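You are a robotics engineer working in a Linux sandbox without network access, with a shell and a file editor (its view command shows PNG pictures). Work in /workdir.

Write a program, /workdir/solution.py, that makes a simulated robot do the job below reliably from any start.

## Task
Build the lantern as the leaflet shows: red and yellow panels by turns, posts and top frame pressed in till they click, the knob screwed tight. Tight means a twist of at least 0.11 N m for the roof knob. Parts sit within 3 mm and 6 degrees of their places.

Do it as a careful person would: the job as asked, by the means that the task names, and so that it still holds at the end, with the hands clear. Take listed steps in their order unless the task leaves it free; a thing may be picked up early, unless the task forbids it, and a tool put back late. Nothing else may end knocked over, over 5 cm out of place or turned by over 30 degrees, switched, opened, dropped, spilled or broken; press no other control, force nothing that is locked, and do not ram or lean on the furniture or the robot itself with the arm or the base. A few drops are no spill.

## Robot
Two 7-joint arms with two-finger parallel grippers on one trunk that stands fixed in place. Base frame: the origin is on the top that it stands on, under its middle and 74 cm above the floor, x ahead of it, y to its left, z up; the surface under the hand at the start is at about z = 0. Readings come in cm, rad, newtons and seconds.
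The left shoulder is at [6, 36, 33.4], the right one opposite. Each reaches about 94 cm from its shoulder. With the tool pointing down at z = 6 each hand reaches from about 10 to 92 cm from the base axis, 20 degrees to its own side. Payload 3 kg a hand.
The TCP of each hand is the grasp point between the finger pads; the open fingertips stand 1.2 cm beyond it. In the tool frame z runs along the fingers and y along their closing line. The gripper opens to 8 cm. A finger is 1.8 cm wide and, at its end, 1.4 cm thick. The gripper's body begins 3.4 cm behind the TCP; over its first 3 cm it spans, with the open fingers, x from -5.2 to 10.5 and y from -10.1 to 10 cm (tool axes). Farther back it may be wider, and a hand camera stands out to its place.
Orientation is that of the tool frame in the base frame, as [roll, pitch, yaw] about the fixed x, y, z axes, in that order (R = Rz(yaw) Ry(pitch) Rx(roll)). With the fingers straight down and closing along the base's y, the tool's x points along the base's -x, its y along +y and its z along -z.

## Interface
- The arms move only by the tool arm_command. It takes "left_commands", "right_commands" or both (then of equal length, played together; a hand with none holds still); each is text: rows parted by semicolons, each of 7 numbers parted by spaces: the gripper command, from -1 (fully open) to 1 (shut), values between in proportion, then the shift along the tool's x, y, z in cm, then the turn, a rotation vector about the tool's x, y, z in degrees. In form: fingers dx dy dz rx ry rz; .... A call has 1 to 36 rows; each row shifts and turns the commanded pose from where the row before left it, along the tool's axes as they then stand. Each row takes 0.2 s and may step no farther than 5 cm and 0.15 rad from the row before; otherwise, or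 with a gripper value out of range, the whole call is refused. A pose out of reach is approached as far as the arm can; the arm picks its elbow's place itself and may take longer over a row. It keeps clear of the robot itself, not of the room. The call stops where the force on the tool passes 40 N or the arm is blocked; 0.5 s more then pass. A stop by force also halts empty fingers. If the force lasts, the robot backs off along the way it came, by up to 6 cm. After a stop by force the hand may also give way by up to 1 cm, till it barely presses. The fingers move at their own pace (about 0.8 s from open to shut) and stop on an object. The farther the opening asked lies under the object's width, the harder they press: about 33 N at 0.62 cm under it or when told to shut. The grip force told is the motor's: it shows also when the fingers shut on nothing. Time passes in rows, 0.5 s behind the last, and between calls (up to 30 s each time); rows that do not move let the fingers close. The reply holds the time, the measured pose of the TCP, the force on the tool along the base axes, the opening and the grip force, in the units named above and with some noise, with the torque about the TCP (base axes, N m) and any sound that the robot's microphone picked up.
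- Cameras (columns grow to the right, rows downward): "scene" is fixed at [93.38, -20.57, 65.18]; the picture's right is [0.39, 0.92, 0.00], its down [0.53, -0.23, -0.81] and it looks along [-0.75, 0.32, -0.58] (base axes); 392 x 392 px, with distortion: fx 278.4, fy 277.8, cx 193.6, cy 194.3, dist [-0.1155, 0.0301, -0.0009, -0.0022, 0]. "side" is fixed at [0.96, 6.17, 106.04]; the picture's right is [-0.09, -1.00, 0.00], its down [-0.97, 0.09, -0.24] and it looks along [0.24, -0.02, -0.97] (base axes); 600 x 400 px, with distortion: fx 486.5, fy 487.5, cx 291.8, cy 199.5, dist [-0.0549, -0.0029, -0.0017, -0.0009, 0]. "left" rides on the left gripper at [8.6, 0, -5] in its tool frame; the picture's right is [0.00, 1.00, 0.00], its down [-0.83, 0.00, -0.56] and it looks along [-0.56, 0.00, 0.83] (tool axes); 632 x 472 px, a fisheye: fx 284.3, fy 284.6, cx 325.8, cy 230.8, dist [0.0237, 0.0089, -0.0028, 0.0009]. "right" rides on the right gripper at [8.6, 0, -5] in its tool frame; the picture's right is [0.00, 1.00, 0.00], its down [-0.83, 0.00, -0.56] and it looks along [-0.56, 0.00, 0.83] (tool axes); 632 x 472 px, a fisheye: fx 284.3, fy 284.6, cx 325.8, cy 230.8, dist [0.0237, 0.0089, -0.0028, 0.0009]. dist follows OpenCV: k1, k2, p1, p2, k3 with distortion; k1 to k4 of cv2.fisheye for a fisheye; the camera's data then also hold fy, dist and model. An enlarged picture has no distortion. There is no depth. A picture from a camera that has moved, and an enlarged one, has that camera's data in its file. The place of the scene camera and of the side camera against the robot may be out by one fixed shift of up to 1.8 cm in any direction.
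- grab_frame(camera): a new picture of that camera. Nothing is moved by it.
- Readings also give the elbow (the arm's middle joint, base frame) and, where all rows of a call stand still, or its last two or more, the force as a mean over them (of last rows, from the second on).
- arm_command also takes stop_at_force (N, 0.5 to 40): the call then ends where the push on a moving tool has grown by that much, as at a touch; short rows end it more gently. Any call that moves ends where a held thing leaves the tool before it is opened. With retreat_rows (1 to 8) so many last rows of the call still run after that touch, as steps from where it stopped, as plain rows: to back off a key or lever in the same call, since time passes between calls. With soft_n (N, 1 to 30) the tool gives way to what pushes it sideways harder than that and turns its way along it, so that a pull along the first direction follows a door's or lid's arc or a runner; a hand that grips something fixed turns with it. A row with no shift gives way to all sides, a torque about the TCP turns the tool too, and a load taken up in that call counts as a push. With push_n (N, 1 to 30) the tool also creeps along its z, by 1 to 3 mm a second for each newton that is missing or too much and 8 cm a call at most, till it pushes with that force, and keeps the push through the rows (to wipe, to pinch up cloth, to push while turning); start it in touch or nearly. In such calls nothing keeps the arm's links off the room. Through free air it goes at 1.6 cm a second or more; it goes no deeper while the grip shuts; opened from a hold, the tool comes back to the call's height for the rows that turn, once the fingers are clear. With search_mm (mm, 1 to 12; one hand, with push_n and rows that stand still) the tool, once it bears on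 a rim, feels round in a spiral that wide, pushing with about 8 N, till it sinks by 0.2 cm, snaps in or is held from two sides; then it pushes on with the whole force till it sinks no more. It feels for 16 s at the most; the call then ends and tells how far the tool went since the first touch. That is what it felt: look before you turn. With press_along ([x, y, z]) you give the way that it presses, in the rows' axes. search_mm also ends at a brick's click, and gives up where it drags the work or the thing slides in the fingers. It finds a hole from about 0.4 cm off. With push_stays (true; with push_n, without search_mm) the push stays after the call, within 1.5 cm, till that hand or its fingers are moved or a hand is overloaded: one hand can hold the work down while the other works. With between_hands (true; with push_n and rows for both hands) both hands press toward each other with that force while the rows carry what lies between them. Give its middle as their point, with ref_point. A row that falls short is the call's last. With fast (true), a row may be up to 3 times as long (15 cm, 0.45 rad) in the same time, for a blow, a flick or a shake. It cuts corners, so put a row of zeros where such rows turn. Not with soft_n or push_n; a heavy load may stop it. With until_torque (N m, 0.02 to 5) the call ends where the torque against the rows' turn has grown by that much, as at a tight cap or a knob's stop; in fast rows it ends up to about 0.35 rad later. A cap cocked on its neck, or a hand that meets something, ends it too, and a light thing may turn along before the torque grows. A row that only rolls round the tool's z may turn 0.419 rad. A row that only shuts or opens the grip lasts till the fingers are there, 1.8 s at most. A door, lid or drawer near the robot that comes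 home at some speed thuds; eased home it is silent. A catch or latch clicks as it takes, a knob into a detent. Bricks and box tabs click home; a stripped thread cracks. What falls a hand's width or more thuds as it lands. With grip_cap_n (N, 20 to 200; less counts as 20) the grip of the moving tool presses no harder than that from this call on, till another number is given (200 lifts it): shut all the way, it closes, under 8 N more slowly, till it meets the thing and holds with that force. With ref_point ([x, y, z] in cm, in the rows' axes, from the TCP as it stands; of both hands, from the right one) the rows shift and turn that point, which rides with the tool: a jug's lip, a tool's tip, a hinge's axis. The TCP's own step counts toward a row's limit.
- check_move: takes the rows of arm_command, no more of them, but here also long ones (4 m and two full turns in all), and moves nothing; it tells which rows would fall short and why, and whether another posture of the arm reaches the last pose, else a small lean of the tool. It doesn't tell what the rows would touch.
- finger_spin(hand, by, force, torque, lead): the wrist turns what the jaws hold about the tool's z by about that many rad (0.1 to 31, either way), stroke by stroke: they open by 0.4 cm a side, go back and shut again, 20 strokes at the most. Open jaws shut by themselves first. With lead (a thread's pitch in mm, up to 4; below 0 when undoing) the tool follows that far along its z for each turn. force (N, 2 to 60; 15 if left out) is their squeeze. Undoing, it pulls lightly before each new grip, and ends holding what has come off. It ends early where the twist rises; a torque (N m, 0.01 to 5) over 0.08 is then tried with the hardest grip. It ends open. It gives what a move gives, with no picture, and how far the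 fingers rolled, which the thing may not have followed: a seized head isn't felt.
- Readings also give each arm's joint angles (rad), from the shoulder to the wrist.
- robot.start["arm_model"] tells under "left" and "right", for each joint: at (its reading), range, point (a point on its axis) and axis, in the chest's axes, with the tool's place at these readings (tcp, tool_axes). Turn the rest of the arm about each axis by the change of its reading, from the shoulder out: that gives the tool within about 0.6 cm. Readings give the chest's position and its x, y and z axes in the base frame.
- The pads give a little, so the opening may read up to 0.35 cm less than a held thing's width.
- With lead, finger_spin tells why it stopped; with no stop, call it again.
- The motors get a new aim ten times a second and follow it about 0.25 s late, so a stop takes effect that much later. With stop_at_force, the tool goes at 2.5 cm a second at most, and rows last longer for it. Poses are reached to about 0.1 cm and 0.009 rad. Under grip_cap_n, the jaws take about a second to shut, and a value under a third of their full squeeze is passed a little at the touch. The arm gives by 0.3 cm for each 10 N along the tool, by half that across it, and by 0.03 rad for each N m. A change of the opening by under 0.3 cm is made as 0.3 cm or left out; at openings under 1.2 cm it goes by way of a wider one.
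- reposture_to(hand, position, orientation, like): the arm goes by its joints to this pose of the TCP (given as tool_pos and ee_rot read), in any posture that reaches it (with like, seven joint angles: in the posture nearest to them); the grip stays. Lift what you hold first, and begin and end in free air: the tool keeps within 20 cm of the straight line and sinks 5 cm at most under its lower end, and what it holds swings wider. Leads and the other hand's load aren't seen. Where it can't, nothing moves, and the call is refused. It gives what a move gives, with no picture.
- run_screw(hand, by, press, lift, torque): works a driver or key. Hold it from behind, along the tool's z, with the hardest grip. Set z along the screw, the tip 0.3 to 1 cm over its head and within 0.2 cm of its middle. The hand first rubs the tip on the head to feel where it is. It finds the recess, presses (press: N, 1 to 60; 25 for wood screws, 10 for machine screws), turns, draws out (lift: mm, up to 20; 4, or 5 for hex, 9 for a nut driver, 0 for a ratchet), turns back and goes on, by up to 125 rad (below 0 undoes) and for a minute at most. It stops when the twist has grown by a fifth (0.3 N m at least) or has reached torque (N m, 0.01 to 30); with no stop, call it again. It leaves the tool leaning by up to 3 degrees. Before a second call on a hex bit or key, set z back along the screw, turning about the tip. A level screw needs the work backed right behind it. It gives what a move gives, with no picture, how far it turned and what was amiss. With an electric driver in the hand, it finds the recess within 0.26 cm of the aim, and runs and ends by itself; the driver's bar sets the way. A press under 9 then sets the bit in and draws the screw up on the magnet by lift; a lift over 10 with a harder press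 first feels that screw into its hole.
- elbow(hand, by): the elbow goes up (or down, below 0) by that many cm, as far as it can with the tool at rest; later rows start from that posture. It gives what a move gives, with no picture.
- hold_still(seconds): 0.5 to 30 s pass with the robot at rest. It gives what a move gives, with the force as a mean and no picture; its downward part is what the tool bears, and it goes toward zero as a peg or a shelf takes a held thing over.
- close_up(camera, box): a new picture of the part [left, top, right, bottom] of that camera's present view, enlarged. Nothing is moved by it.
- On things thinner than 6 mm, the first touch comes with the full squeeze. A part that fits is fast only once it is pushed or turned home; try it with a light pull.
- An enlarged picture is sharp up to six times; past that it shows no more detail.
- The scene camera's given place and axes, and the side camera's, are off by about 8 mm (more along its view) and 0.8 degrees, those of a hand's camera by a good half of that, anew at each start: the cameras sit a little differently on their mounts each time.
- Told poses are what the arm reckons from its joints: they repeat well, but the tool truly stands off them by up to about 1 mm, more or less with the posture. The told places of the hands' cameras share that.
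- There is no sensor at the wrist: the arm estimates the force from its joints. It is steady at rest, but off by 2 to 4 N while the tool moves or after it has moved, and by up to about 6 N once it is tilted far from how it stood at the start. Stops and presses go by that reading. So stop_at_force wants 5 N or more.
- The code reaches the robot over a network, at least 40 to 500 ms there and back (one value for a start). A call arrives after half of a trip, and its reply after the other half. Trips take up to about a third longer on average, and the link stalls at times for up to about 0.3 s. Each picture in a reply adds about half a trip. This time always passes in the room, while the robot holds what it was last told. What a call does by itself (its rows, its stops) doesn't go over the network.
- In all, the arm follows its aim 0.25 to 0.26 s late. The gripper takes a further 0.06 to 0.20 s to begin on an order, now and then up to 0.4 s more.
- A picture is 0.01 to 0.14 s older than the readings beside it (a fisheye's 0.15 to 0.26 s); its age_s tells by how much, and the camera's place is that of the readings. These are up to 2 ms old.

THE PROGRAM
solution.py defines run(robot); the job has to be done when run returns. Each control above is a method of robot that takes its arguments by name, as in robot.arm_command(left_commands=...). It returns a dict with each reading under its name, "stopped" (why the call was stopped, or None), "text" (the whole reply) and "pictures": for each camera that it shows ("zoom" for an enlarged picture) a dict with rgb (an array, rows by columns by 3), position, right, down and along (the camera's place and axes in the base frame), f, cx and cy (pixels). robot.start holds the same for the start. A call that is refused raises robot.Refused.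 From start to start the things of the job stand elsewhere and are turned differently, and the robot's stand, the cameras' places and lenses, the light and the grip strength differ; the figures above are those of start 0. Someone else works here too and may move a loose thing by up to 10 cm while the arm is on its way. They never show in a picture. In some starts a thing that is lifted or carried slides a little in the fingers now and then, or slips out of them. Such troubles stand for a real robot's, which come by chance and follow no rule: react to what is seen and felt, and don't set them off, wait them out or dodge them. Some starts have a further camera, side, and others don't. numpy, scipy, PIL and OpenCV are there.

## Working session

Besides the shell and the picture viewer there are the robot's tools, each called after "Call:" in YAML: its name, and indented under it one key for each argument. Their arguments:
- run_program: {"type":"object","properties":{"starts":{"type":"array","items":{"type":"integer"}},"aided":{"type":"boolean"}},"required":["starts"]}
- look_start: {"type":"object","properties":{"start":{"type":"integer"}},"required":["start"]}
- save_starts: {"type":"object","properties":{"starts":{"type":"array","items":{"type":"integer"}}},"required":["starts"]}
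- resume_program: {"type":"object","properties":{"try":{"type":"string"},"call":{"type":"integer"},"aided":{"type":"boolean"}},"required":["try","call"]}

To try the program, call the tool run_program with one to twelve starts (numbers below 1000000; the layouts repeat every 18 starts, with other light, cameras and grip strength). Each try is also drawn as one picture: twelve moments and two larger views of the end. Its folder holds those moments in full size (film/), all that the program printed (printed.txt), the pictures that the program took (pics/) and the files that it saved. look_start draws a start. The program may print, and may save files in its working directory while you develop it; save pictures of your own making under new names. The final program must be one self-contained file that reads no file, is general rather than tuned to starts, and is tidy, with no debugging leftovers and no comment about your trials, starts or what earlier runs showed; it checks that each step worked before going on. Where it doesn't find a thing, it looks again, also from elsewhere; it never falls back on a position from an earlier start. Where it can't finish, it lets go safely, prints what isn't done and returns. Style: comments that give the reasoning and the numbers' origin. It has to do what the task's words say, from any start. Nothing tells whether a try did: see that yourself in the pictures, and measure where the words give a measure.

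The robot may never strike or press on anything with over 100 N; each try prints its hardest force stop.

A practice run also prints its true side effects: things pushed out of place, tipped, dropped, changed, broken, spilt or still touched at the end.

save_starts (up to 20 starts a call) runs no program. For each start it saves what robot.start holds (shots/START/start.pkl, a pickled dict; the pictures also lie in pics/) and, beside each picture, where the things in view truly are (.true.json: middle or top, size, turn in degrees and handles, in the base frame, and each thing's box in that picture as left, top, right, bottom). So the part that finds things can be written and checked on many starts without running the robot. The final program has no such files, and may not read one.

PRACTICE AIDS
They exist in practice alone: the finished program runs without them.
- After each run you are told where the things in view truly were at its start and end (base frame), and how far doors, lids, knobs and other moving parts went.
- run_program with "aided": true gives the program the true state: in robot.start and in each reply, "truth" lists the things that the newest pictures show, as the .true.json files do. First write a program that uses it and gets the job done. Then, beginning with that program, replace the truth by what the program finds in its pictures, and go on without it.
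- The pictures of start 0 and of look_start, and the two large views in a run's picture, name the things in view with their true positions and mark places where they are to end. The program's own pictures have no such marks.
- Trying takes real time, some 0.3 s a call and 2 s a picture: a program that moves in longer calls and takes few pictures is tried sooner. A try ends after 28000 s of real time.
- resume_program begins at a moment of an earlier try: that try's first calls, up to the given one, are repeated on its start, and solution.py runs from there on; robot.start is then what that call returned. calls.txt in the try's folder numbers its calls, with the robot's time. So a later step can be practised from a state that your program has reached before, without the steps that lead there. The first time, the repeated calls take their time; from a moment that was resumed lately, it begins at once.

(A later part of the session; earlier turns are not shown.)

```bash
cd /workdir && cat src/4_finding.py
```

```text
# ------------------------------------------------------------------------------------------------
# Finding things by their colours
# ------------------------------------------------------------------------------------------------

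SEEN = 0.3          # colour score; true finds reach 0.35 to 0.9


def chroma(rgb):
    """Log ratios of red and blue to green, which light and shade leave alone."""
    return np.log(rgb[..., ::2] / rgb[..., 1:2])


def table_chroma(views):
    """The bare table's colour, against which a camera's colour cast is taken out. It is the
    commonest colour in front of the robot, at the table's height."""
    spots, found = lattice(np.arange(5, 60, 2), np.arange(-60, 61, 2), [0]), []
    for view in views:
        pixels = view.project(spots)
        found.append(chroma(sample(view.rgb, pixels[None])[0][view.usable(pixels)]))
    found = np.vstack(found)
    peers = [(length(found - colour) < 0.04).sum() * (colour[0] > colour[1]) for colour in found[::5]]
    typical = found[::5][np.argmax(peers)]
    return np.median(found[length(found - typical) < 0.08], axis=0)


def colour_maps(view, table):
    """For each colour a picture that runs from -1 (surely not) over 1 (it) to 2 (vividly it). The
    limits lie halfway between the measured colours of the parts, relative to the table's."""
    red, blue = np.moveaxis(chroma(view.rgb) - table.astype(np.float32), -1, 0)
    cool = blue - red
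    maps = {"blue": (cool - 0.42) / 0.12,
            "red": (red - 0.45) / 0.12,
            "brown": (0.13 - np.hypot(red - 0.25, blue + 0.16)) / 0.06,
            "gold": np.minimum(-blue - 0.33, 0.55 - red) / 0.1,
            "amber": (-blue - 0.14) / 0.08,
            "straw": (0.11 - np.hypot(red - 0.06, blue + 0.18)) / 0.05,
            "pale": np.minimum((cool - 0.05) / 0.04, (0.4 - cool) / 0.1)}
    rows, columns = np.indices(red.shape)
    usable = view.usable(np.dstack([columns, rows])) & ~covered(view, view.blockers)
    return {name: np.clip(value, -1, 2) * usable for name, value in maps.items()}


def covered(view, spheres):
    """The part of the picture that the spheres cover."""
    mask = np.zeros(view.rgb.shape[:2], np.uint8)
    rays = spheres[:, :3] - view.eye
    near = (unit(rays) @ view.pose[:3, 2] > 0.1) & (length(rays) > spheres[:, 3])
    radii = view.picture["f"] * (spheres[:, 3] + 0.4) / length(rays)
    for pixel, radius in zip(view.project(spheres[near, :3]), radii[near]):
        cv2.circle(mask, (int(pixel[0]), int(pixel[1])), int(1.1 * radius) + 1, 1, -1)
    return mask > 0


def around(point, radius=13):
    """The area in which a thing is sought first: it may have been moved by 10 cm."""
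    return [(middle - radius, middle + radius) for middle in point[:2]]


class Search:
    """Scores poses of one kind against the colours in some views.

    Where a known thing covers the picture nothing speaks against a pose, since the thing may hide
    it. Only a vivid colour speaks for it there, and none that the thing has itself."""

    def __init__(self, kind, views, known):
        self.kind, self.marks, self.layers = kind, kind.marks, []
        for view in views:
            maps = {colour: np.minimum(view.colours[colour], 1) for colour, _, _ in kind.marks}
            pieces = [(other, covered(view, moved_balls(pose, other.spheres)))
                      for thing in known if thing.kind is not TRAY for other, pose in thing.pieces]
            for colour, image in maps.items():
                for other, mask in sorted(pieces, key=lambda piece: colour in piece[0].colours):
                    image[mask] = np.maximum(view.colours[colour][mask] - 1, 0) * (colour not in other.colours)
            self.layers.append((view, maps))

    def agreements(self, poses):
        """For each group of marks, how well the views bear it out at each pose: from -1 to 1."""
        trusts = [np.minimum(1, 40 / length(poses[:, :3, 3] - view.eye)) ** 2 * self.kind.facing(poses, view.eye)
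                  for view, _ in self.layers]
        for colour, sign, points in self.marks:
            marks, total, weight = apply(poses, points), 0, 0.1
            for (view, maps), trust in zip(self.layers, trusts):
                value = sample(maps[colour], view.project(marks))
                total = total + trust * sign * value.mean(1)
                weight = weight + trust * (0.25 + 0.75 * (value != 0).mean(1))
            yield total / weight

    def scores(self, poses):
        """About 1 for a pose that all views confirm; 0 or less where there is nothing."""
        groups = list(self.agreements(poses.astype(np.float32)))
        # Bare table meets every "should not", so the worst group of marks counts for half.
        return (np.min(groups, axis=0) + np.mean(groups, axis=0)) / 2

    def refine(self, poses, sigma, rounds=7, brood=500):
        """The best pose near the given ones, by a random search that narrows, and its score."""
        for k in range(rounds):
            parents = poses[RANDOM.integers(len(poses), size=brood)]
            steps = RANDOM.normal(size=(brood, 6)) * sigma * 0.7 ** k
            children = parents.copy()
            children[:, :3, :3] = Rotation.from_rotvec(steps[:, 3:]).as_matrix() @ parents[:, :3, :3]
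            children[:, :3, 3] += steps[:, :3] + (parents - children)[:, :3, :3] @ self.kind.middle
            poses = np.vstack([poses, children])
            scores = self.scores(poses)
            poses = poses[np.argsort(-scores)[:10]]
        return poses[0], scores.max()

    def seeds(self, spots, rests, yaws=None):
        """For each rest pose in each direction: the 20 best of all spots for it, and their scores."""
        for rest in rests:
            period = self.kind.period if abs(rest[2, 2]) > 0.9 else 360
            for yaw in yaws or np.arange(0, max(period, 1), 15):
                poses = np.repeat([turn("z", yaw) @ self.kind.centred(rest)], len(spots), 0)
                poses[:, :3, 3] += spots
                scores = self.scores(poses)
                top = np.argsort(-scores)[:20]
                yield poses[top], scores[top]

    def best(self, spots, rests, yaws=None):
        poses, scores = map(np.concatenate, zip(*self.seeds(spots, rests, yaws)))
        size = np.ptp(self.kind.spheres[:, :2], axis=0).max()
        return self.refine(poses[np.argsort(-scores)[:20]], spread(0.4 + 0.03 * size, 0, 0, 8))


def patch_near(view, image, point, radius):
    """Pixels along the border of the main patches of a colour round a point, and their area in cm2."""
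    scale, centre = view.picture["f"] / length(point - view.eye), view.project(point)
    mask = cv2.morphologyEx((image > 0.2).astype(np.uint8), cv2.MORPH_OPEN, np.ones((3, 3)))
    borders = [border[:, 0] for border in cv2.findContours(mask, cv2.RETR_EXTERNAL, cv2.CHAIN_APPROX_NONE)[0]]
    areas = np.array([cv2.contourArea(border) / scale ** 2 * (length(border.mean(0) - centre) < radius * scale)
                      for border in borders] + [0])
    main = np.flatnonzero(areas > max(0.15, 0.2 * areas.max()))
    if not len(main):
        return None, 0
    border = np.vstack([borders[k] for k in main])
    return border[np.linspace(0, len(border) - 1, 24).astype(int)], areas[main].sum()


class CloseSearch(Search):
    """A search for a part whose place is roughly known, but which may lie anyhow.

    From some sides the marks beside a small part lie in front of it. So these are left out, and a
    pose has to account for the part's whole patch of colour instead."""

    def __init__(self, thing, views, table):
        kind = thing.kind
        super().__init__(kind, views, [other for other in table.things if other is not thing])
        self.table, self.guess = table, apply(thing.pose, kind.marks[0][2]).mean(0)
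        radius = 2 + 0.6 * np.ptp(kind.marks[0][2], axis=0).max()
        patches = [(view, *patch_near(view, maps[kind.marks[0][0]], self.guess, radius)) for view, maps in self.layers]
        largest = max(area for _, _, area in patches)
        self.borders = [(view, border) for view, border, area in patches if area > 0.15 * largest and kind.small]
        if self.borders:
            self.marks = kind.marks[:1]

    def agreements(self, poses):
        yield from super().agreements(poses)
        centres, misses = apply(poses, self.kind.spheres[:, :3]), []
        for view, border in self.borders:
            apart = cdist(view.project(centres).reshape(-1, 2), border).reshape(len(poses), -1, len(border))
            apart *= (length(centres - view.eye) / view.picture["f"])[..., None]
            misses.append(np.clip((apart - self.kind.spheres[:, 3:]).min(1), 0, 1.5).mean(1))
        if misses:
            yield 1 - 3 * np.mean(misses, axis=0)

    def askew(self, anchor):
        """The best poses that differ from one another, however turned: a part may lean on another thing."""
        poses = np.tile(np.eye(4), (3000, 1, 1))
        poses[:, :3, :3] = Rotation.random(len(poses), random_state=RANDOM).as_matrix()
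        poses[:, :3, 3] = anchor - apply(poses, self.marks[0][2]).mean(1)
        poses = poses[np.argsort(-self.scores(poses))]
        for _ in range(4):
            yield self.refine(poses[:1], spread(0.6, 0.6, 10, 10), 9, 200)
            alike = poses[:, :3, 2] @ poses[0, :3, 2] > 0.9
            poses = poses[~(alike & (np.abs(poses[:, :3, 1] @ poses[0, :3, 1]) > (0.9 if self.kind.period else -1)))]

    def candidates(self):
        """Likely poses, the best first, each with how far it may be off. Lying level counts for more."""
        # The anchor is the point in space that shows in the middle of the patches.
        anchor = least_squares(lambda point: np.concatenate(
            [point - self.guess] + [view.project(point) - border.mean(0) for view, border in self.borders]), self.guess).x
        seeds = list(self.seeds(self.table.spots(*around(anchor, 3.5), 0.5), self.kind.rests))
        top = max(scores[0] for _, scores in seeds)
        found = [(*self.refine(poses, spread(0.3, 0, 0, 4), 4, 100), spread(0.3, 0.08, 0.7, 5))
                 for poses, scores in seeds if scores[0] > top - 0.3]
        found += [(pose, score - 0.1, spread(0.4, 0.4, 5, 5)) for pose, score in self.askew(anchor)]
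        found.sort(key=lambda entry: -entry[1])
        return [(pose, sigma) for pose, score, sigma in found[:30] if score > found[0][1] - 0.2]


class Blot(Kind):
    """Just a bit of a kind's colour, at any height: that shows however the part has come to lie."""
    spheres = balls(np.zeros((1, 3)), 0.3)
    rests = [shift(0, 0, height) for height in (1, 2.5, 4, 6, 9, 13)]

    def __init__(self, kind):
        self.marks = [(kind.marks[0][0], 1, circle(0.25, 0, 3))]


class Thing:
    def __init__(self, kind, pose, known=False):
        self.kind, self.pose = kind, pose
        self.known = known          # its pose is known well enough to choose a grip
        self.set_down = 0           # how often it has been set down for a new grip
        self.stuck = 0              # how often no grip could move it
        self.failed = []            # the arms and tool poses with which it went wrong
        self.perch = None           # its place on the lantern, if it fell while over that

    @property
    def spheres(self):
        return moved_balls(self.pose, self.kind.spheres)

    @property
    def pieces(self):
        """The kinds and poses of the parts that it is made of."""
        return [(kind, self.pose @ seat) for kind, seat in getattr(self.kind, "parts", [(self.kind, STANDING)])]

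    @property
    def middle(self):
        return self.spheres[:, :3].mean(0)

    def fell_at(self, point):
        """Guesses that it lies under the point."""
        self.pose = self.kind.rests[:2][-1]
        self.pose = shift(*(point - self.middle)[:2]) @ self.pose

    def found_at(self, pose):
        """Of the upright poses that look alike, it takes the one that is turned the least."""
        if self.kind.period and pose[2, 2] > 0.9:
            turned = heading(pose[:3, 0]) - heading(self.pose[:3, 0])
            pose = pose @ turn("z", wrapped(turned, self.kind.period) - turned)
        self.pose = pose


class Table:
    """What is known to stand on the table."""
    AREA = (-8, 70), (-64, 64)      # as far as the arms can work

    def __init__(self):
        self.things, self.lantern = [], None
        self.stands = {POST: [], RED: [], YELLOW: []}     # the trays' sockets and slots
        self.racks = NO_BALLS                             # their walls, which are 1.6 cm high

    def of(self, kind):
        return [thing for thing in self.things if thing.kind is kind]

    def spheres(self, *without):
        return np.vstack([NO_BALLS] + [thing.spheres for thing in self.things if thing not in without])

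    def floor(self, points):
        """The height of the top under each point: the base, a tray's floor or the table."""
        heights = np.zeros(len(points))
        for tray in self.of(TRAY):
            heights[np.all(np.abs(apply(inverse(tray.pose), points)[:, :2]) < TRAY.half, 1)] = TRAY.floor
        if self.lantern in self.things:
            heights[length(points[:, :2] - self.lantern.pose[:2, 3]) < 6.8] = BASE.top
        return heights

    def spots(self, xs, ys, step):
        points = lattice(np.arange(*xs, step), np.arange(*ys, step), [0])
        return points + self.floor(points)[:, None] * UP

    def search(self, kind, views, *without):
        return Search(kind, views, [thing for thing in self.things if thing not in without])

    def find(self, kind, views, area=AREA, rests=None, yaws=None, without=()):
        """The likeliest pose of a thing of this kind, and its score."""
        step = np.clip(np.ptp(kind.marks[0][2], axis=0).max() / 7, 0.5 if kind is CANDLE else 0.9, 2.5)
        spots = self.spots(*area, step) * [1, 1, not isinstance(kind, (Tray, Lantern))]
        return self.search(kind, views, *without).best(spots, rests or kind.rests, yaws)

    def seek(self, thing, views, area):
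        """Moves the thing's pose to where it shows best; returns whether it shows well enough."""
        pose, score = self.find(thing.kind, views, area, without=[thing])
        note("seek", thing.kind.name, describe(pose), score)  #DEV
        if thing.kind.small and score < 0.45:
            blot, strength = self.find(Blot(thing.kind), views, area, without=[thing])
            note("  blot", describe(blot), strength)  #DEV
            if strength > 0.55:
                marks = apply(pose, thing.kind.marks[0][2])
                pose, score = shift(*(blot[:3, 3] - marks.mean(0))) @ pose, strength
        if score > SEEN:
            thing.found_at(pose)
        return score > SEEN

    def read_racks(self, views):
        """Each tray has a row of six places, 4.2 cm apart, along one of its long sides."""
        def rows(offset):
            return [np.array([tray.pose @ shift(4.2 * (k - 2.5), side * offset, TRAY.floor) @ turn("z", 90)
                              for k in range(6)]) for tray in self.of(TRAY) for side in (-1, 1)]

        search = self.search(POST, views)
        sockets = max(rows(10.75), key=lambda row: search.scores(row).sum())
        self.things += [Thing(POST, pose, known=True) for pose in sockets]
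        searches = self.search(RED, views), self.search(YELLOW, views)
        slots = max(rows(9.75), key=lambda row: np.maximum(*(s.scores(row) for s in searches)).sum())
        # Only a panel's top shows past its neighbours, and only where it is seen from the side.
        votes, tops = np.zeros(6), apply(slots, lattice([-1.4, -0.7, 0.7, 1.4], [0], [8.5, 9.2, 9.9]))
        for view in views:
            sight = tops.mean(1) - view.eye
            facing = np.abs(unit(sight) @ slots[0][:3, 1]) * (40 / length(sight)) ** 2
            redness = np.minimum(view.colours["red"], 1) - np.minimum(view.colours["straw"], 1)
            votes += facing * sample(redness, view.project(tops)).mean(1)
        self.things += [Thing(RED if vote > np.median(votes) else YELLOW, pose, known=True)
                        for pose, vote in zip(slots, votes)]
        self.racks = balls(np.vstack([*apply(sockets, UP[None]), *apply(slots, SLOT.spheres[:, :3])]), 0.7)
        slots = list(slots)
        self.stands = {POST: list(sockets), RED: slots, YELLOW: slots}

    def is_stand(self, kind, pose):
        """Whether a part with this pose stands in a socket or slot of a tray."""
        return pose[2, 2] > 0.97 and any(length(stand[:3, 3] - pose[:3, 3]) < 1.2 for stand in self.stands.get(kind, ()))

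    def racked(self, thing):
        return self.is_stand(thing.kind, thing.pose)

    def remember_stand(self, thing):
        """A part measured in its rack shows exactly where that socket or slot is."""
        stands = self.stands[thing.kind]
        mouth = apply(thing.pose, 1.5 * UP[None])[0]
        nearest = np.argmin([length(stand[:3, 3] - mouth) for stand in stands])
        stands[nearest] = shift(*mouth[:2], thing.pose[2, 3]) @ turn("z", heading(thing.pose[:3, 0]))
```

```bash
cd /workdir && ls runs | tail -30; cat dev/ev.sh; for r in runs/04[3-8]_*; do bash dev/ev.sh $r | cut -c1-170; done | head -150
```

```text
037_start108
038_start107
038_start59
039_start109
039_start115
039_start117
039_start118
039_start120
039_start125
040_start117
041_start117
042_start117
043_start117
044_start117
045_start117
046_start117
047_start144
047_start147
047_start150
047_start153
047_start155
047_start161
048_start147
048_start150
048_start153
048_start155
049_start153
050_start153
051_start153
052_start153
# events of panel tipping with context
for d in "$@"; do echo "#### $d"; grep -v "fit#\|truth\|settle\|lean \[" $d/log.txt | sed -n '/===== top frame/,$p' | grep -B${B:-3} -A1 "@\*" | cut -c1-170; done
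#### runs/043_start117
#### runs/044_start117
#### runs/045_start117
#### runs/046_start117
#### runs/047_start144
#### runs/047_start147
#### runs/047_start150
#### runs/047_start153
#### runs/047_start155
#### runs/047_start161
#### runs/048_start147
1655       @ arm_ 1457.8 [33.34, -0.42, 17.44] F [0.8, -0.1, -0.8] w 2.11 P[ 0 +1 -2 -5  0  0] seen 012345 B[33.4, -0.4] y-91 t0
1656       @ arm_ 1458.9 [33.38, -0.44, 17.56] F [-0.5, -0.5, -2.2] w 2.11 P[ 0 +1 -2 -5  0  0] seen 012345 B[33.4, -0.4] y-91 t0
1657       @ arm_ 1459.9 [33.35, -0.42, 17.44] F [0.9, 1.2, -1.6] w 2.11 P[ 0 +1 -2 -5  0  0] seen 012345 B[33.4, -0.4] y-91 t0
1659       @* arm_ 1461.5 [33.4, -0.49, 16.26] F [0.0, 0.8, -0.1] w 2.11 P[ 0  0 -2 -5  0  0] seen 012345 B[33.4, -0.4] y-91 t0
1659    ! 1168 arm_command ['stopped in row 1 (left hand): the force on the tool changed by as much as was asked; the commanded pose now li']
--
1962       @ arm_ 1757.0 [33.35, -0.38, 20.47] F [0.3, 0.0, -0.5] w 3.37 P[ 0  0 -2 -5  0  0] seen 012345 B[33.4, -0.4] y-91 t0
1964       @ arm_ 1758.0 [33.35, -0.38, 20.48] F [0.5, 0.4, -0.5] w 2.52 P[ 0  0 -2 -5  0  0] seen 012345 B[33.4, -0.4] y-91 t0
1964  regrip (33.35 -0.38 20.48 t0.2 h-116 y3) 2.52 (33.37 -0.38 18.69 T0.0 y0.0) 0.85
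1983       @* arm_ 1767.7 [33.4, -0.38, 19.86] F [-0.3, 2.3, 18.3] w 2.52 P[ 0  0 -3 -5  0  0] seen 012345 B[33.4, -0.4] y-91 t0
1983  stroke 223.407 444.465 False (33.40 -0.38 19.86 t0.5 h150 y139) [-0.11 -0.09 -0.13] [-0.3  2.3 18.3] 2.52
--
2018       @ arm_ 1791.8 [33.39, -0.38, 20.38] F [-0.8, 1.3, 0.2] w 3.3 P[ 0  0 -3 -5  0  0] seen 012345 B[33.4, -0.4] y-91 t0
2019       @ arm_ 1792.9 [33.41, -0.37, 20.38] F [-1.4, 0.9, 0.1] w 2.45 P[ 0  0 -3 -5  0  0] seen 012345 B[33.4, -0.4] y-91 t0
2019  regrip (33.41 -0.37 20.38 t0.2 h156 y4) 2.45 (33.41 -0.39 18.57 T0.0 y0.0) 0.803
2035       @* arm_ 1800.5 [33.43, -0.41, 20.35] F [-2.4, 1.3, 19.4] w 2.45 P[ 0  0 -4 -5  0  0] seen 012345 B[33.4, -0.4] y-91 t0
2035  stroke 222.891 890.362 False (33.43 -0.41 20.35 t0.9 h162 y141) [-0.03 -0.04 -0.11] [-2.4  1.3 19.4] 2.45
2037       @* arm_ 1802.0 [33.43, -0.39, 20.34] F [-0.1, 0.1, -0.6] w 3.37 P[ 0  0 -5 -5  0  0] seen 012345 B[33.4, -0.4] y-91 t0
2038       @ arm_ 1802.9 [33.28, -0.32, 20.9] F [-0.7, -0.6, -1.7] w 3.37 P[ 0  0 -5 -5  0  0] seen 012345 B[33.4, -0.4] y-91 t0
#### runs/048_start150
1484       @ arm_ 1333.0 [35.7, 0.7, 20.95] F [0.2, -2.3, -0.6] w 3.37 P[ 0  0  0  0  0  0] seen 012345 B[35.9, 0.8] y-86 t0
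1486       @ arm_ 1334.1 [35.84, 0.88, 20.39] F [1.4, -1.6, 0.0] w 3.37 P[ 0  0  0  0  0  0] seen 012345 B[35.9, 0.8] y-86 t0
1486       @ arm_ 1335.2 [35.85, 1.0, 20.45] F [1.4, -1.6, 1.2] w 3.37 P[ 0  0  0  0  0  0] seen 012345 B[35.9, 0.8] y-86 t0
1488       @* arm_ 1336.4 [35.89, 0.88, 20.42] F [2.5, -3.3, 0.6] w 2.48 P[-3  0  0 +5  0  0] seen 012345 B[35.8, 0.8] y-86 t0
1488  regrip (35.89 0.88 20.42 t0.4 h-33 y-165) 2.48 (35.87 0.96 18.62 T0.0 y0.0) 0.636
1508       @* arm_ 1347.9 [35.86, 0.86, 20.33] F [-0.5, -1.2, 2.1] w 2.48 P[-4  0  0 +5  0  0] seen 012345 B[35.9, 0.8] y-86 t0
1508    ! 1053 arm_command ['stopped in row 36 (right hand): the torque grew by the amount asked; the commanded pose is now the measured on']
--
1520       @ arm_ 1360.8 [35.92, 0.84, 20.38] F [0.3, -2.1, 0.9] w 2.52 P[-4  0  0 +5  0  0] seen 012345 B[35.9, 0.8] y-86 t0
1520    ! 1063 arm_command ['stopped in row 7 (right hand): the torque grew by the amount asked; the commanded pose is now the measured one']
1520  stroke 21.658 893.857 True (35.92 0.84 20.38 t0.3 h-168 y175) [ 0.24 -0.18  0.03] [ 0.3 -2.1  0.9] 2.52
1535       @* arm_ 1368.2 [35.81, 0.92, 20.31] F [-3.1, -1.2, 19.2] w 2.52 P[-5  0  0 +5  0  0] seen 012345 B[35.9, 0.8] y-86 t0
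1535  stroke 202.494 915.514 False (35.81 0.92 20.31 t1.2 h-32 y-28) [ 0.25 -0.08 -0.09] [-3.1 -1.2 19.2] 2.52
--
1676  regrip (36.01 1.02 20.07 t0.3 h-34 y-164) 2.52 (35.95 1.10 18.31 T0.0 y0.0) 0.7
1702       @ arm_ 1447.2 [35.79, 1.02, 19.47] F [-1.3, -0.2, 22.6] w 2.48 P[-5  0  0 +5  0  0] seen 012345 B[35.9, 0.9] y-86 t0
1702  stroke 223.693 1785.25 False (35.79 1.02 19.47 t0.8 h-118 y-28) [-0.01  0.02 -0.14] [-1.3 -0.2 22.6] 2.48
1706       @* arm_ 1449.2 [35.8, 1.06, 19.46] F [1.5, -2.7, 0.3] w 3.37 P[-2 +5 +4  0  0  0] seen 012345 B[36.0, 0.9] y-87 t0
1706       @ arm_ 1450.1 [35.79, 0.68, 19.99] F [2.2, -2.9, -1.3] w 3.37 P[-2 +5 +4  0  0  0] seen 012345 B[36.0, 0.9] y-87 t0
--
1709       @ arm_ 1454.2 [35.96, 1.12, 19.98] F [1.4, -3.0, -1.5] w 3.37 P[-2 +5 +4  0  0  0] seen 012345 B[36.0, 0.9] y-87 t0
1709       @ arm_ 1455.3 [36.0, 1.01, 20.08] F [0.0, -1.6, 0.6] w 3.37 P[-2 +5 +4  0  0  0] seen 012345 B[36.0, 0.9] y-87 t0
1710       @ arm_ 1456.4 [36.02, 1.11, 20.1] F [2.2, -2.2, 0.8] w 3.37 P[-2 +5 +4  0  0  0] seen 012345 B[36.0, 0.9] y-87 t0
1711       @* arm_ 1457.4 [36.05, 1.02, 20.01] F [3.0, -3.2, 0.2] w 2.52 P[-2 +5 +5 +2  0  0] seen 012345 B[36.0, 0.9] y-87 t0
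1711  regrip (36.05 1.02 20.01 t0.1 h-126 y-164) 2.52 (36.00 1.07 18.26 T0.0 y-0.0) 0.705
--
1726       @ arm_ 1464.5 [35.96, 0.87, 19.45] F [-0.2, -1.2, 0.1] w 2.48 P[-2 +5 +5 +2  0  0] seen 012345 B[35.9, 0.9] y-87 t0
1726    ! 1111 arm_command ['stopped in row 8 (right hand): the torque grew by the amount asked; the commanded pose is now the measured one']
1726  stroke 6.073 2078.844 True (35.96 0.87 19.45 t0.1 h30 y120) [-0.08 -0.07  0.02] [-0.2 -1.2  0.1] 2.48
1731       @* arm_ 1466.3 [35.94, 0.86, 19.45] F [0.4, -2.1, 1.5] w 2.48 P[-3 +5 +5 +2  0  0] seen 012345 B[35.9, 0.9] y-87 t0
1731    ! 1112 arm_command ['stopped in row 6 (right hand): the torque grew by the amount asked; the commanded pose is now the measured one']
1731  stroke 1.891 2084.917 True (35.94 0.86 19.45 t0.1 h28 y118) [0.02 0.13 0.02] [ 0.4 -2.1  1.5] 2.48
1738       @* arm_ 1469.0 [35.92, 0.86, 19.45] F [1.0, -3.8, 1.5] w 2.48 P[-3 +5 +5 +3  0  0] seen 012345 B[35.9, 0.9] y-86 t0
1738    ! 1113 arm_command ['stopped in row 9 (right hand): the torque grew by the amount asked; the commanded pose is now the measured one']
1738  stroke 8.079 2086.808 True (35.92 0.86 19.45 t0.1 h88 y110) [0.04 0.17 0.  ] [ 1.  -3.8  1.5] 2.48
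1771       @ arm_ 1479.3 [35.82, 0.88, 19.43] F [0.8, -1.0, 18.4] w 2.48 P[-3 +5 +5 +3  0  0] seen 012345 B[35.9, 0.9] y-87 t0
1771  stroke 63.999 2094.887 False (35.82 0.88 19.43 t0.4 h-149 y46) [ 0.06  0.26 -0.07] [ 0.8 -1.  18.4] 2.48
1790       @* arm_ 1483.9 [35.77, 0.9, 19.44] F [-2.6, -4.9, 2.2] w 2.48 P[-4 +5 +5 +3  0  0] seen 012345 B[35.9, 0.9] y-86 t0
1790    ! 1115 arm_command ['stopped in row 14 (right hand): the torque grew by the amount asked; the commanded pose is now the measured on']
--
1803       @ arm_ 1487.0 [35.77, 0.91, 19.44] F [-0.1, -2.8, 0.3] w 2.48 P[-4 +5 +5 +3  0  0] seen 012345 B[35.9, 0.9] y-86 t0
1803    ! 1116 arm_command ['stopped in row 9 (right hand): the torque grew by the amount asked; the commanded pose is now the measured one']
1803  stroke 8.021 2176.877 True (35.77 0.91 19.44 t0.2 h-154 y20) [ 0.24 -0.09 -0.15] [-0.1 -2.8  0.3] 2.48
1810       @* arm_ 1488.9 [35.75, 0.9, 19.44] F [3.8, -1.7, 0.6] w 2.48 P[-4 +5 +5 +4  0 +2] seen 012345 B[35.9, 0.9] y-86 t0
1810    ! 1117 arm_command ['stopped in row 7 (right hand): the torque grew by the amount asked; the commanded pose is now the measured one']
--
1819       @ arm_ 1491.3 [35.73, 0.91, 19.44] F [0.9, -2.0, 0.2] w 2.48 P[-4 +5 +5 +4  0 +2] seen 012345 B[35.8, 0.9] y-85 t0
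1819    ! 1118 arm_command ['stopped in row 7 (right hand): the torque grew by the amount asked; the commanded pose is now the measured one']
1819  stroke 4.927 2188.393 True (35.73 0.91 19.44 t0.4 h-173 y11) [ 0.17 -0.13 -0.22] [ 0.9 -2.   0.2] 2.48
1829       @* arm_ 1494.1 [35.74, 0.95, 19.44] F [-1.2, -3.5, 15.5] w 2.48 P[-4 +5 +5 +4  0 +3] seen 012345 B[35.9, 0.9] y-86 t0
1829  pulled (35.74 0.95 19.44 t0.1 h87 y-3) [-0.03  0.08  0.02] [-1.2 -3.5 15.5] 2.48
#### runs/048_start153
1226       @ arm_ 1140.0 [27.57, 5.87, 16.23] F [-0.5, 3.8, 1.6] w 2.11 P[-1 -1  0 +1  0 -1] seen 012345 B[27.5, 5.8] y-89 t0
1226    ! 806 arm_command ['stopped in row 1 (left hand): the force on the tool changed by as much as was asked; the commanded pose now li']
1226  touch 0.078 [0. 0.] [0.069 0.008] [-0.5  3.8  1.6]
1229       @* arm_ 1141.5 [27.72, 5.71, 15.62] F [-0.6, 5.2, 4.7] w 2.11 P[-1  0  0  0  0  0] seen 012345 B[27.7, 5.8] y-89 t0
1229    ! 807 arm_command ['heard: snap', 'stopped in row 1 (left hand): the force on the tool changed by as much as was asked; the commanded pose now li']
--
1367       @ arm_ 1249.0 [27.8, 5.71, 18.18] F [-1.9, 3.7, 1.1] w 2.89 P[-1  0  0  0  0  0] seen 012345 B[27.7, 5.8] y-89 t0
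1367    ! 896 arm_command ['stopped in row 1 (left hand): the force on the tool changed by as much as was asked; the commanded pose now li']
1367  touch -0.123 [0. 0.] [-0.023  0.041] [-1.9  3.7  1.1]
1370       @* arm_ 1250.2 [27.8, 5.71, 18.17] F [-2.1, 4.0, 0.8] w 4.19 P[-2  0  0  0  0  0] seen 012345 B[27.7, 5.8] y-89 t0
1372       @ arm_ 1252.1 [27.81, 5.64, 21.2] F [-1.6, 4.3, -1.7] w 4.19 P[-2  0  0  0  0  0] seen 012345 B[27.7, 5.8] y-89 t0
--
1574       @ arm_ 1438.2 [27.72, 5.86, 20.78] F [-2.7, 4.1, 0.1] w 2.48 P[-2  0  0  0  0  0] seen 012345 B[27.7, 5.8] y-89 t0
1575       @ arm_ 1439.3 [27.69, 5.88, 20.8] F [0.4, 2.3, -0.9] w 2.48 P[-2  0  0  0  0  0] seen 012345 B[27.7, 5.8] y-89 t0
1577       @ arm_ 1440.5 [27.67, 5.89, 20.92] F [-3.3, 3.3, 1.5] w 2.48 P[-2  0  0  0  0  0] seen 012345 B[27.7, 5.8] y-89 t0
1578       @* arm_ 1441.8 [27.75, 5.93, 20.15] F [-3.6, 3.5, -8.5] w 2.48 P[+2 -1  0 -4 +1 -2] seen 012345 B[27.7, 5.9] y-90 t0
1578    ! 1023 arm_command ['stopped in row 1 (left hand): the force on the tool changed by as much as was asked; the commanded pose now li']
1578  touch 0.069 [0.127 0.127] [0.037 0.057] [-3.6  3.5 -8.5]
1582       @* arm_ 1443.8 [27.67, 5.96, 20.11] F [-2.6, 2.3, 5.5] w 2.48 P[+2 +4  0 -5 -5 -2] seen 012345 B[27.7, 5.9] y-90 t0
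1582  pushed (27.67 5.96 20.11 t0.5 h-160 y16) (27.62 6.07 18.84 T0.3 y75.9) (27.75 5.83 18.81 T0.1 y76.0) [-2.6  2.3  5.5]
1584       @* arm_ 1445.8 [27.68, 5.96, 20.11] F [-1.9, 2.9, -0.1] w 3.38 P[+3 +4  0 -5 -5 -2] seen 012345 B[27.7, 5.9] y-90 t0
1585       @ arm_ 1446.8 [27.67, 6.0, 21.33] F [-1.1, 2.7, -0.7] w 3.38 P[+3 +4  0 -5 -5 -2] seen 012345 B[27.7, 5.9] y-90 t0
--
1588       @ arm_ 1452.6 [27.61, 6.04, 20.59] F [-3.2, 2.0, -0.6] w 3.38 P[+3 +4  0 -5 -5 -2] seen 012345 B[27.7, 5.9] y-90 t0
1589       @ arm_ 1453.7 [27.61, 5.99, 20.61] F [-1.9, 2.2, -1.8] w 2.5 P[+3 +4  0 -5 -5 -2] seen 012345 B[27.7, 5.9] y-89 t0
1589  regrip (27.61 5.99 20.61 t0.4 h127 y13) 2.5 (27.65 6.07 18.80 T0.0 y0.0) 0.857
1607       @* arm_ 1462.7 [27.7, 5.91, 20.23] F [-1.7, 7.5, 20.5] w 2.48 P[+3 +5  0 -5 -5 -2] seen 012345 B[27.7, 5.9] y-90 t0
1607  stroke 223.579 0.0 False (27.70 5.91 20.23 t0.8 h-173 y149) [-0.32 -0.24  0.06] [-1.7  7.5 20.5] 2.48
1609       @* arm_ 1464.3 [27.7, 5.92, 20.22] F [-2.7, 2.9, 1.4] w 3.38 P[+3 +5  0 -5 -5 -3] seen 012345 B[27.7, 5.9] y-90 t0
1610       @ arm_ 1465.2 [27.57, 6.06, 20.97] F [-1.1, 3.2, -0.6] w 3.38 P[+3 +5  0 -5 -5 -3] seen 012345 B[27.7, 5.9] y-90 t0
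--
1616       @ arm_ 1474.0 [27.72, 5.95, 20.57] F [-3.4, 2.2, 0.2] w 3.38 P[+3 +5  0 -5 -5 -3] seen 012345 B[27.7, 5.9] y-90 t0
1617       @ arm_ 1475.1 [27.73, 5.94, 20.55] F [-1.9, 3.6, -0.5] w 2.48 P[+3 +5  0 -5 -5 -3] seen 012345 B[27.7, 5.9] y-89 t0
1617  regrip (27.73 5.94 20.55 t0.4 h3 y-2) 2.48 (27.74 5.98 18.75 T0.0 y-0.0) 0.812
1634       @* arm_ 1482.4 [27.67, 5.94, 20.24] F [-1.5, 5.8, 15.6] w 2.48 P[+4 +5  0 -5 -5 -3] seen 012345 B[27.7, 5.9] y-90 t0
1634  stroke 208.9 223.579 False (27.67 5.94 20.24 t0.2 h59 y149) [-0.17 -0.05  0.02] [-1.5  5.8 15.6] 2.48
--
1638       @ arm_ 1487.9 [27.62, 6.02, 21.02] F [-4.3, 4.0, -1.0] w 3.38 P[+4 +5  0 -5 -5 -3] seen 012345 B[27.7, 5.9] y-90 t0
1640       @ arm_ 1489.3 [27.59, 6.01, 20.49] F [-1.4, 3.1, -1.2] w 3.38 P[+4 +5  0 -5 -5 -3] seen 012345 B[27.7, 5.9] y-90 t0
1641       @ arm_ 1490.4 [27.73, 6.05, 20.4] F [-1.9, 5.5, 0.2] w 3.38 P[+4 +5  0 -5 -5 -3] seen 012345 B[27.7, 5.9] y-90 t0
1642       @* arm_ 1491.5 [27.74, 5.97, 20.45] F [-2.2, 1.7, -0.3] w 2.48 P[+4 +5  0 -5 -5 -4] seen 012345 B[27.7, 5.9] y-90 t0
1642  regrip (27.74 5.97 20.45 t0.2 h159 y0) 2.48 (27.69 6.03 18.68 T0.0 y0.0) 0.831
1660       @ arm_ 1499.2 [27.68, 5.97, 20.2] F [-4.7, 7.3, 20.6] w 2.48 P[+4 +5  0 -5 -5 -4] seen 012345 B[27.7, 5.9] y-90 t0
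1660  stroke 210.974 432.479 False (27.68 5.97 20.20 t0.6 h-179 y149) [-0.48 -0.38  0.13] [-4.7  7.3 20.6] 2.48
1662       @* arm_ 1500.8 [27.68, 5.97, 20.2] F [-1.5, 5.0, 1.3] w 3.38 P[+5 +5  0 -5 -5 -4] seen 012345 B[27.7, 5.9] y-90 t0
1663       @ arm_ 1501.7 [27.69, 6.1, 20.8] F [0.3, 4.9, -1.5] w 3.38 P[+5 +5  0 -5 -5 -4] seen 012345 B[27.7, 5.9] y-90 t0
--
1668       @ arm_ 1510.5 [27.7, 6.05, 20.47] F [-1.3, 3.7, 1.7] w 3.38 P[+5 +5  0 -5 -5 -4] seen 012345 B[27.7, 5.9] y-90 t0
1670       @ arm_ 1511.8 [27.71, 5.96, 20.49] F [-2.1, 0.9, 2.0] w 2.46 P[+5 +5  0 -5 -5 -4] seen 012345 B[27.7, 5.9] y-90 t0
1670  regrip (27.71 5.96 20.49 t0.2 h90 y-0) 2.46 (27.68 6.05 18.62 T0.0 y0.0) 0.846
1698       @* arm_ 1521.2 [27.74, 5.92, 20.41] F [-4.7, 7.0, 21.6] w 2.46 P[+5 +5  0 -5 -5 -5] seen 012345 B[27.7, 5.9] y-90 t0
1698  stroke 209.187 643.453 False (27.74 5.92 20.41 t0.2 h129 y151) [-0.49 -0.19  0.05] [-4.7  7.  21.6] 2.46
#### runs/048_start155
 974    ! 676 arm_command ['heard: snap']
 976       @ hold 954.3 [36.39, 5.48, 15.78] F [-7.0, 7.8, 30.1] w 2.11 P[ 0  0  0  0  0  0] seen 012345 B[36.4, 5.5] y-88 t0
 976  pressed -0.306 [ 0.066 -0.038] [-7.   7.8 30.1] 7
 979       @* arm_ 956.5 [36.37, 5.54, 15.8] F [-0.2, 0.6, -0.9] w 3.41 P[ 0  0  0 +1  0  0] seen 012345 B[36.3, 5.6] y-88 t0
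 980       @ arm_ 958.3 [36.34, 5.45, 17.66] F [-1.0, 0.6, 1.1] w 3.41 P[ 0  0  0 +1  0  0] seen 012345 B[36.3, 5.6] y-88 t0
--
1243       @ arm_ 1187.3 [36.36, 5.51, 20.68] F [-1.0, 2.7, 2.7] w 3.31 P[ 0  0  0 +1  0  0] seen 012345 B[36.3, 5.6] y-88 t0
1244       @ arm_ 1188.2 [36.41, 5.45, 20.5] F [-1.3, 0.7, 1.4] w 3.31 P[ 0  0  0 +1  0  0] seen 012345 B[36.3, 5.6] y-88 t0
1244       @ arm_ 1189.2 [36.43, 5.5, 20.66] F [-1.9, 1.0, 0.4] w 3.31 P[ 0  0  0 +1  0  0] seen 012345 B[36.3, 5.6] y-88 t0
1246       @* arm_ 1190.1 [36.4, 5.59, 20.66] F [-2.9, 3.2, 0.9] w 2.52 P[ 0  0  0  0  0  0] seen 012345 B[36.3, 5.6] y-88 t0
1246  regrip (36.40 5.59 20.66 t0.1 h40 y23) 2.52 (36.40 5.51 18.81 T0.0 y0.0) 0.812
--
1642       @ arm_ 1381.6 [36.47, 5.39, 20.11] F [-0.1, -0.5, 0.0] w 3.32 P[ 0  0  0  0  0  0] seen 012345 B[36.5, 5.5] y-87 t0
1643       @ arm_ 1382.6 [36.43, 5.48, 20.07] F [-1.5, 2.3, -0.4] w 2.5 P[ 0  0  0  0  0  0] seen 012345 B[36.5, 5.5] y-87 t0
```

```bash
cd /workdir && grep "fit#" runs/052_start153/log.txt | grep -v roof | awk '{print $1,$2,$3,$4,$5,$6,$7,$8}' | paste - <(grep "fit#" runs/052_start153/log.txt | grep -v roof| grep -o "share.*") | head -60
```

```text
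11 fit#1 lantern (27.64 6.01 0.01 T0.0 y32.8)	share 0.62 n236 dbt [0.04 0.02 0.03]
17 fit#2 lantern (27.57 6.00 -0.01 T0.1 y32.5)	share 0.74 n279 dbt [0.03 0.03 0.03]
26 fit#3 lantern (27.54 6.03 0.00 T0.1 y33.0)	share 0.69 n243 dbt [0.04 0.02 0.03]
38 fit#4 lantern (27.61 6.01 -0.02 T0.2 y32.5)	share 0.74 n271 dbt [0.02 0.04 0.03]
44 fit#5 lantern (27.62 5.98 -0.00 T0.2 y32.6)	share 0.65 n226 dbt [0.03 0.03 0.03]
52 fit#6 lantern (27.62 6.03 -0.01 T0.1 y32.6)	share 0.70 n257 dbt [0.04 0.02 0.03]
70 fit#7 lantern (27.59 6.04 -0.02 T0.2 y33.6)	share 0.65 n158 dbt [0.04 0.06 0.07]
93 fit#8 lantern (27.58 6.04 -0.03 T0.2 y33.6)	share 0.34 n39 dbt [0.08 0.09 0.08]
112 fit#9 lantern (27.62 6.06 -0.04 T0.2 y32.5)	share 0.45 n84 dbt [0.05 0.05 0.07]
134 fit#10 lantern (27.56 6.16 -0.04 T0.2 y33.1)	share 0.25 n15 dbt [0.16 0.12 0.08]
143 fit#11 lantern (27.76 5.79 -0.05 T0.2 y33.1)	share 0.24 n16 dbt [0.11 0.09 0.08]
159 fit#12 lantern framed (26.52 4.53 -0.76 T7.9	share 0.24 n67 dbt [0.07 0.09 0.11]
160 fit#13 lantern framed (27.69 6.09 -0.11 T0.2	share 0.70 n195 dbt [0.03 0.04 0.06]
160 fit#14 lantern framed (27.55 6.09 27.47 t0.4	share 0.48 n132 dbt [0.05 0.05 0.06]
160 fit#15 lantern framed (27.69 6.10 -0.10 T0.2	share 0.71 n196 dbt [0.03 0.04 0.06]
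169 fit#16 lantern framed (27.66 6.10 -0.10 T0.1	share 0.71 n298 dbt [0.03 0.03 0.05]
169 fit#17 lantern framed (27.68 6.11 -0.09 T0.1	share 0.71 n293 dbt [0.03 0.03 0.05]
169 fit#18 lantern framed (27.68 6.11 -0.09 T0.1	share 0.71 n292 dbt [0.03 0.03 0.05]
170 fit#19 lantern framed (27.65 6.10 -0.11 T0.0	share 0.72 n297 dbt [0.03 0.03 0.05]
170 fit#20 lantern framed (28.13 5.22 2.40 T0.3	share 0.10 n41 dbt [0.09 0.09 0.06]
170 fit#21 lantern framed (28.16 5.25 2.40 T0.3	share 0.11 n46 dbt [0.1  0.08 0.06]
171 fit#22 lantern framed (28.06 5.30 2.40 T0.1	share 0.08 n34 dbt [0.09 0.08 0.06]
171 fit#23 lantern framed (27.68 5.99 2.35 T0.5	share 0.15 n61 dbt [0.08 0.07 0.06]
180 fit#24 lantern (27.63 5.97 -0.03 T0.1 y32.9)	share 0.63 n217 dbt [0.04 0.03 0.03]
186 fit#25 lantern (27.62 6.00 -0.04 T0.1 y32.6)	share 0.79 n299 dbt [0.03 0.03 0.03]
193 fit#26 lantern (27.58 6.04 0.01 T0.1 y32.9)	share 0.69 n240 dbt [0.04 0.02 0.03]
204 fit#27 lantern (27.59 5.99 -0.03 T0.2 y32.6)	share 0.62 n229 dbt [0.02 0.04 0.03]
211 fit#28 lantern (27.63 6.00 -0.01 T0.2 y32.6)	share 0.65 n233 dbt [0.03 0.03 0.03]
217 fit#29 lantern (27.60 6.02 0.00 T0.2 y32.7)	share 0.68 n243 dbt [0.04 0.02 0.03]
235 fit#30 lantern (27.62 6.06 -0.01 T0.2 y33.5)	share 0.65 n142 dbt [0.04 0.06 0.07]
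260 fit#31 lantern (27.61 6.06 -0.03 T0.2 y33.1)	share 0.45 n69 dbt [0.05 0.06 0.08]
282 fit#32 lantern (27.61 6.12 -0.03 T0.2 y33.4)	share 0.33 n32 dbt [0.09 0.1  0.08]
294 fit#33 lantern (27.61 6.13 -0.03 T0.2 y32.8)	share 0.24 n14 dbt [0.11 0.08 0.08]
303 fit#34 lantern (27.57 6.02 -0.03 T0.2 y32.7)	share 0.26 n7 dbt [0.14 0.18 0.08]
320 fit#35 lantern framed (27.64 6.08 -0.22 T0.2	share 0.72 n208 dbt [0.05 0.05 0.08]
320 fit#36 lantern framed (27.68 6.09 -0.20 T0.1	share 0.74 n212 dbt [0.05 0.05 0.08]
320 fit#37 lantern framed (27.68 6.10 -0.17 T0.1	share 0.75 n214 dbt [0.05 0.05 0.08]
321 fit#38 lantern framed (27.74 6.15 -0.17 T0.3	share 0.75 n212 dbt [0.05 0.05 0.08]
321 fit#39 lantern framed (27.92 5.85 2.36 T0.7	share 0.22 n64 dbt [0.09 0.07 0.07]
321 fit#40 lantern framed (27.85 5.83 2.35 T0.8	share 0.23 n65 dbt [0.09 0.08 0.07]
321 fit#41 lantern framed (27.88 5.88 2.35 T0.6	share 0.23 n66 dbt [0.08 0.07 0.07]
322 fit#42 lantern framed (27.92 5.87 2.35 T0.5	share 0.24 n68 dbt [0.08 0.07 0.07]
330 fit#43 lantern framed (27.69 6.11 -0.12 T0.1	share 0.74 n311 dbt [0.04 0.04 0.06]
330 fit#44 lantern framed (27.71 6.13 -0.13 T0.1	share 0.75 n314 dbt [0.04 0.04 0.06]
330 fit#45 lantern framed (27.76 6.15 -0.11 T0.3	share 0.73 n309 dbt [0.04 0.04 0.06]
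331 fit#46 lantern framed (27.44 6.14 27.43 t0.9	share 0.48 n204 dbt [0.06 0.06 0.07]
331 fit#47 lantern framed (27.88 5.82 2.33 T0.6	share 0.18 n77 dbt [0.08 0.07 0.07]
331 fit#48 lantern framed (28.08 5.18 2.41 T0.1	share 0.12 n51 dbt [0.09 0.09 0.07]
331 fit#49 lantern framed (28.07 5.14 2.41 T0.3	share 0.11 n47 dbt [0.09 0.09 0.07]
331 fit#50 lantern framed (27.94 5.84 2.34 T0.5	share 0.19 n79 dbt [0.08 0.07 0.07]
340 fit#51 lantern (27.32 5.92 -0.11 T0.2 y12.4)	share 0.20 n39 dbt [0.07 0.05 0.06]
352 fit#52 lantern framed (27.69 6.10 -0.20 T0.2	share 0.74 n211 dbt [0.05 0.05 0.08]
352 fit#53 lantern framed (27.68 6.10 -0.21 T0.2	share 0.74 n211 dbt [0.05 0.05 0.08]
352 fit#54 lantern framed (27.50 5.95 -0.28 T0.9	share 0.72 n210 dbt [0.05 0.06 0.09]
352 fit#55 lantern framed (27.74 6.11 -0.14 T0.3	share 0.74 n213 dbt [0.05 0.05 0.08]
353 fit#56 lantern framed (27.88 5.83 2.35 T0.8	share 0.24 n69 dbt [0.09 0.08 0.07]
353 fit#57 lantern framed (27.90 5.82 2.35 T0.8	share 0.23 n67 dbt [0.09 0.08 0.07]
353 fit#58 lantern framed (27.90 5.87 2.35 T0.6	share 0.21 n61 dbt [0.09 0.08 0.07]
353 fit#59 lantern framed (27.86 5.84 2.35 T0.7	share 0.23 n65 dbt [0.09 0.08 0.07]
361 fit#60 lantern framed (27.68 6.15 -0.17 T0.1	share 0.74 n309 dbt [0.04 0.04 0.06]
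```

```bash
cd /workdir && cat src/1_geometry.py | head -60; cat dev/build.py; cat dev/ed.py
```

```text
"""Builds the hexagonal lantern in the leaflet's order.

    holder, candle, six posts, three red panels, three yellow panels, top frame, roof, knob

Every part goes through the same cycle: find it, measure it from close by, choose an arm and a grip
that suit both the pick and the place, measure it again in the fingers, lower it by feel and check
that it sits. A part that no single grip can bring home is first set down where a better grip is
possible. All seeing is done with the two hand cameras, which are calibrated on the lantern's base.

Lengths are in cm, angles in degrees unless said otherwise, and poses are 4 x 4 matrices.
"""
import heapq
import itertools
from collections import namedtuple

import cv2
import numpy as np
from scipy.optimize import least_squares
from scipy.spatial.distance import cdist
from scipy.spatial.transform import Rotation

RANDOM = np.random.default_rng(0)
UP = np.array([0.0, 0.0, 1.0])
inverse = np.linalg.inv


# ------------------------------------------------------------------------------------------------
# Poses
# ------------------------------------------------------------------------------------------------

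def shift(x=0.0, y=0.0, z=0.0):
    pose = np.eye(4)
    pose[:3, 3] = x, y, z
    return pose


def turn(axis, degrees):
    """A turn about the axis "x", "y" or "z"."""
    i, j = {"x": (1, 2), "y": (2, 0), "z": (0, 1)}[axis]
    cos, sin = np.cos(np.radians(degrees)), np.sin(np.radians(degrees))
    pose = np.eye(4)
    pose[i, i], pose[i, j], pose[j, i], pose[j, j] = cos, -sin, sin, cos
    return pose


def apply(pose, points):
    """Points carried by one pose, or by each of a stack of poses."""
    return points @ np.swapaxes(pose[..., :3, :3], -1, -2) + pose[..., None, :3, 3]


def nudged(pose, step):
    """The pose shifted by step[:3] and turned about its own origin by step[3:] (rad), both in the
    outer frame's axes. A stack of steps gives a stack of poses."""
    step = np.asarray(step, float)
    out = np.broadcast_to(pose, step.shape[:-1] + (4, 4)).copy()
    out[..., :3, :3] = Rotation.from_rotvec(step[..., 3:]).as_matrix() @ pose[:3, :3]
    out[..., :3, 3] += step[..., :3]
    return out


import glob,sys,pickle,re
# build.py [final | resume RUN CALL | extra.py]
a=sys.argv[1:]; dev=a[:1]!=['final']
parts=[open(f).read() for f in sorted(glob.glob('/workdir/src/*.py'))]
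if dev: parts.insert(1,open('/workdir/src/0_dev.txt').read())
s='\n'.join(p.strip('\n')+'\n\n' for p in parts).rstrip('\n')+'\n'
if not dev: s=''.join(l for l in s.splitlines(True) if '#DEV' not in l)
if a[:1]==['resume']:
    d=glob.glob('/workdir/runs/'+a[1]+'*')[0]; cp=pickle.load(open(f'{d}/cp{int(a[2]):04d}.pkl','rb'))
    pic=pickle.load(open('/workdir/shots/0/start.pkl','rb'))
    s+='''
_CP = %r
def _restore(robot):
    K = {k.name: k for k in (TRAY, LEAFLET, BASE, HOLDER, CANDLE, POST, RED, YELLOW, FRAME, ROOF, KNOB)}
    start = dict(_CP["readings"]); start.update(robot.start); start["pictures"] = {h: robot.grab_frame(camera=h)["pictures"][h] for h in ("left", "right")}
    class R:
        def __getattr__(s, n): return start if n == "start" else getattr(robot, n)
    b = Builder(R()); t = b.table; b.link.count = _CP["count"] + 2; b.link.pictures = 2
    K["lantern"] = Lantern(tuple((K[n], np.array(p)) for n, p in _CP["parts"]))
    for n, p, known, sd in _CP["things"]:
        t.things.append(Thing(K[n], np.array(p), known)); t.things[-1].set_down = sd
    t.lantern = t.of(K["lantern"])[0]; t.stands = {K[n]: list(np.array(v)) for n, v in _CP["stands"].items()}; t.stands[YELLOW] = t.stands[RED]
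    b.planner.busy = set()
    for arm, (m, c, f, busy) in zip(b.arms, _CP["arms"]):
        arm.mount, arm.table, arm.fingers = np.array(m), np.array(c), f
        if busy: b.planner.busy.add(arm)
    return b
def run(robot):
    b = _restore(robot); left = %d
    try:
        for kind, seats in STEPS:
            for _ in range(b.missing().count(kind.name)):
                if left: b.install(kind, seats); left -= 1
    except Unfinished as r: print("Stopped", r)
    b.finish()
'''%(cp,int(a[3]) if len(a)>3 and a[3].isdigit() else 99)
if a and a[-1].endswith('.py'): s+=open(a[-1]).read()
open('/workdir/solution.py','w').write(s); compile(s,'solution.py','exec'); print(len(s.splitlines()),'lines')
import re
def sub(path, old, new, count=1):
    s = open(path).read()
    assert s.count(old) >= 1, (path, old[:60])
    assert count != 1 or s.count(old) == 1, (path, old[:60], s.count(old))
    open(path, "w").write(s.replace(old, new))
def between(path, start, end, new):
    s = open(path).read()
    i = s.index(start); j = s.index(end, i) if end else len(s)
    open(path, "w").write(s[:i] + new + s[j:])
V, K, F, A, P, J = ["src/%s.py" % n for n in ("2_vision", "3_kinds", "4_finding", "5_arm", "6_planner", "7_job")]
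```

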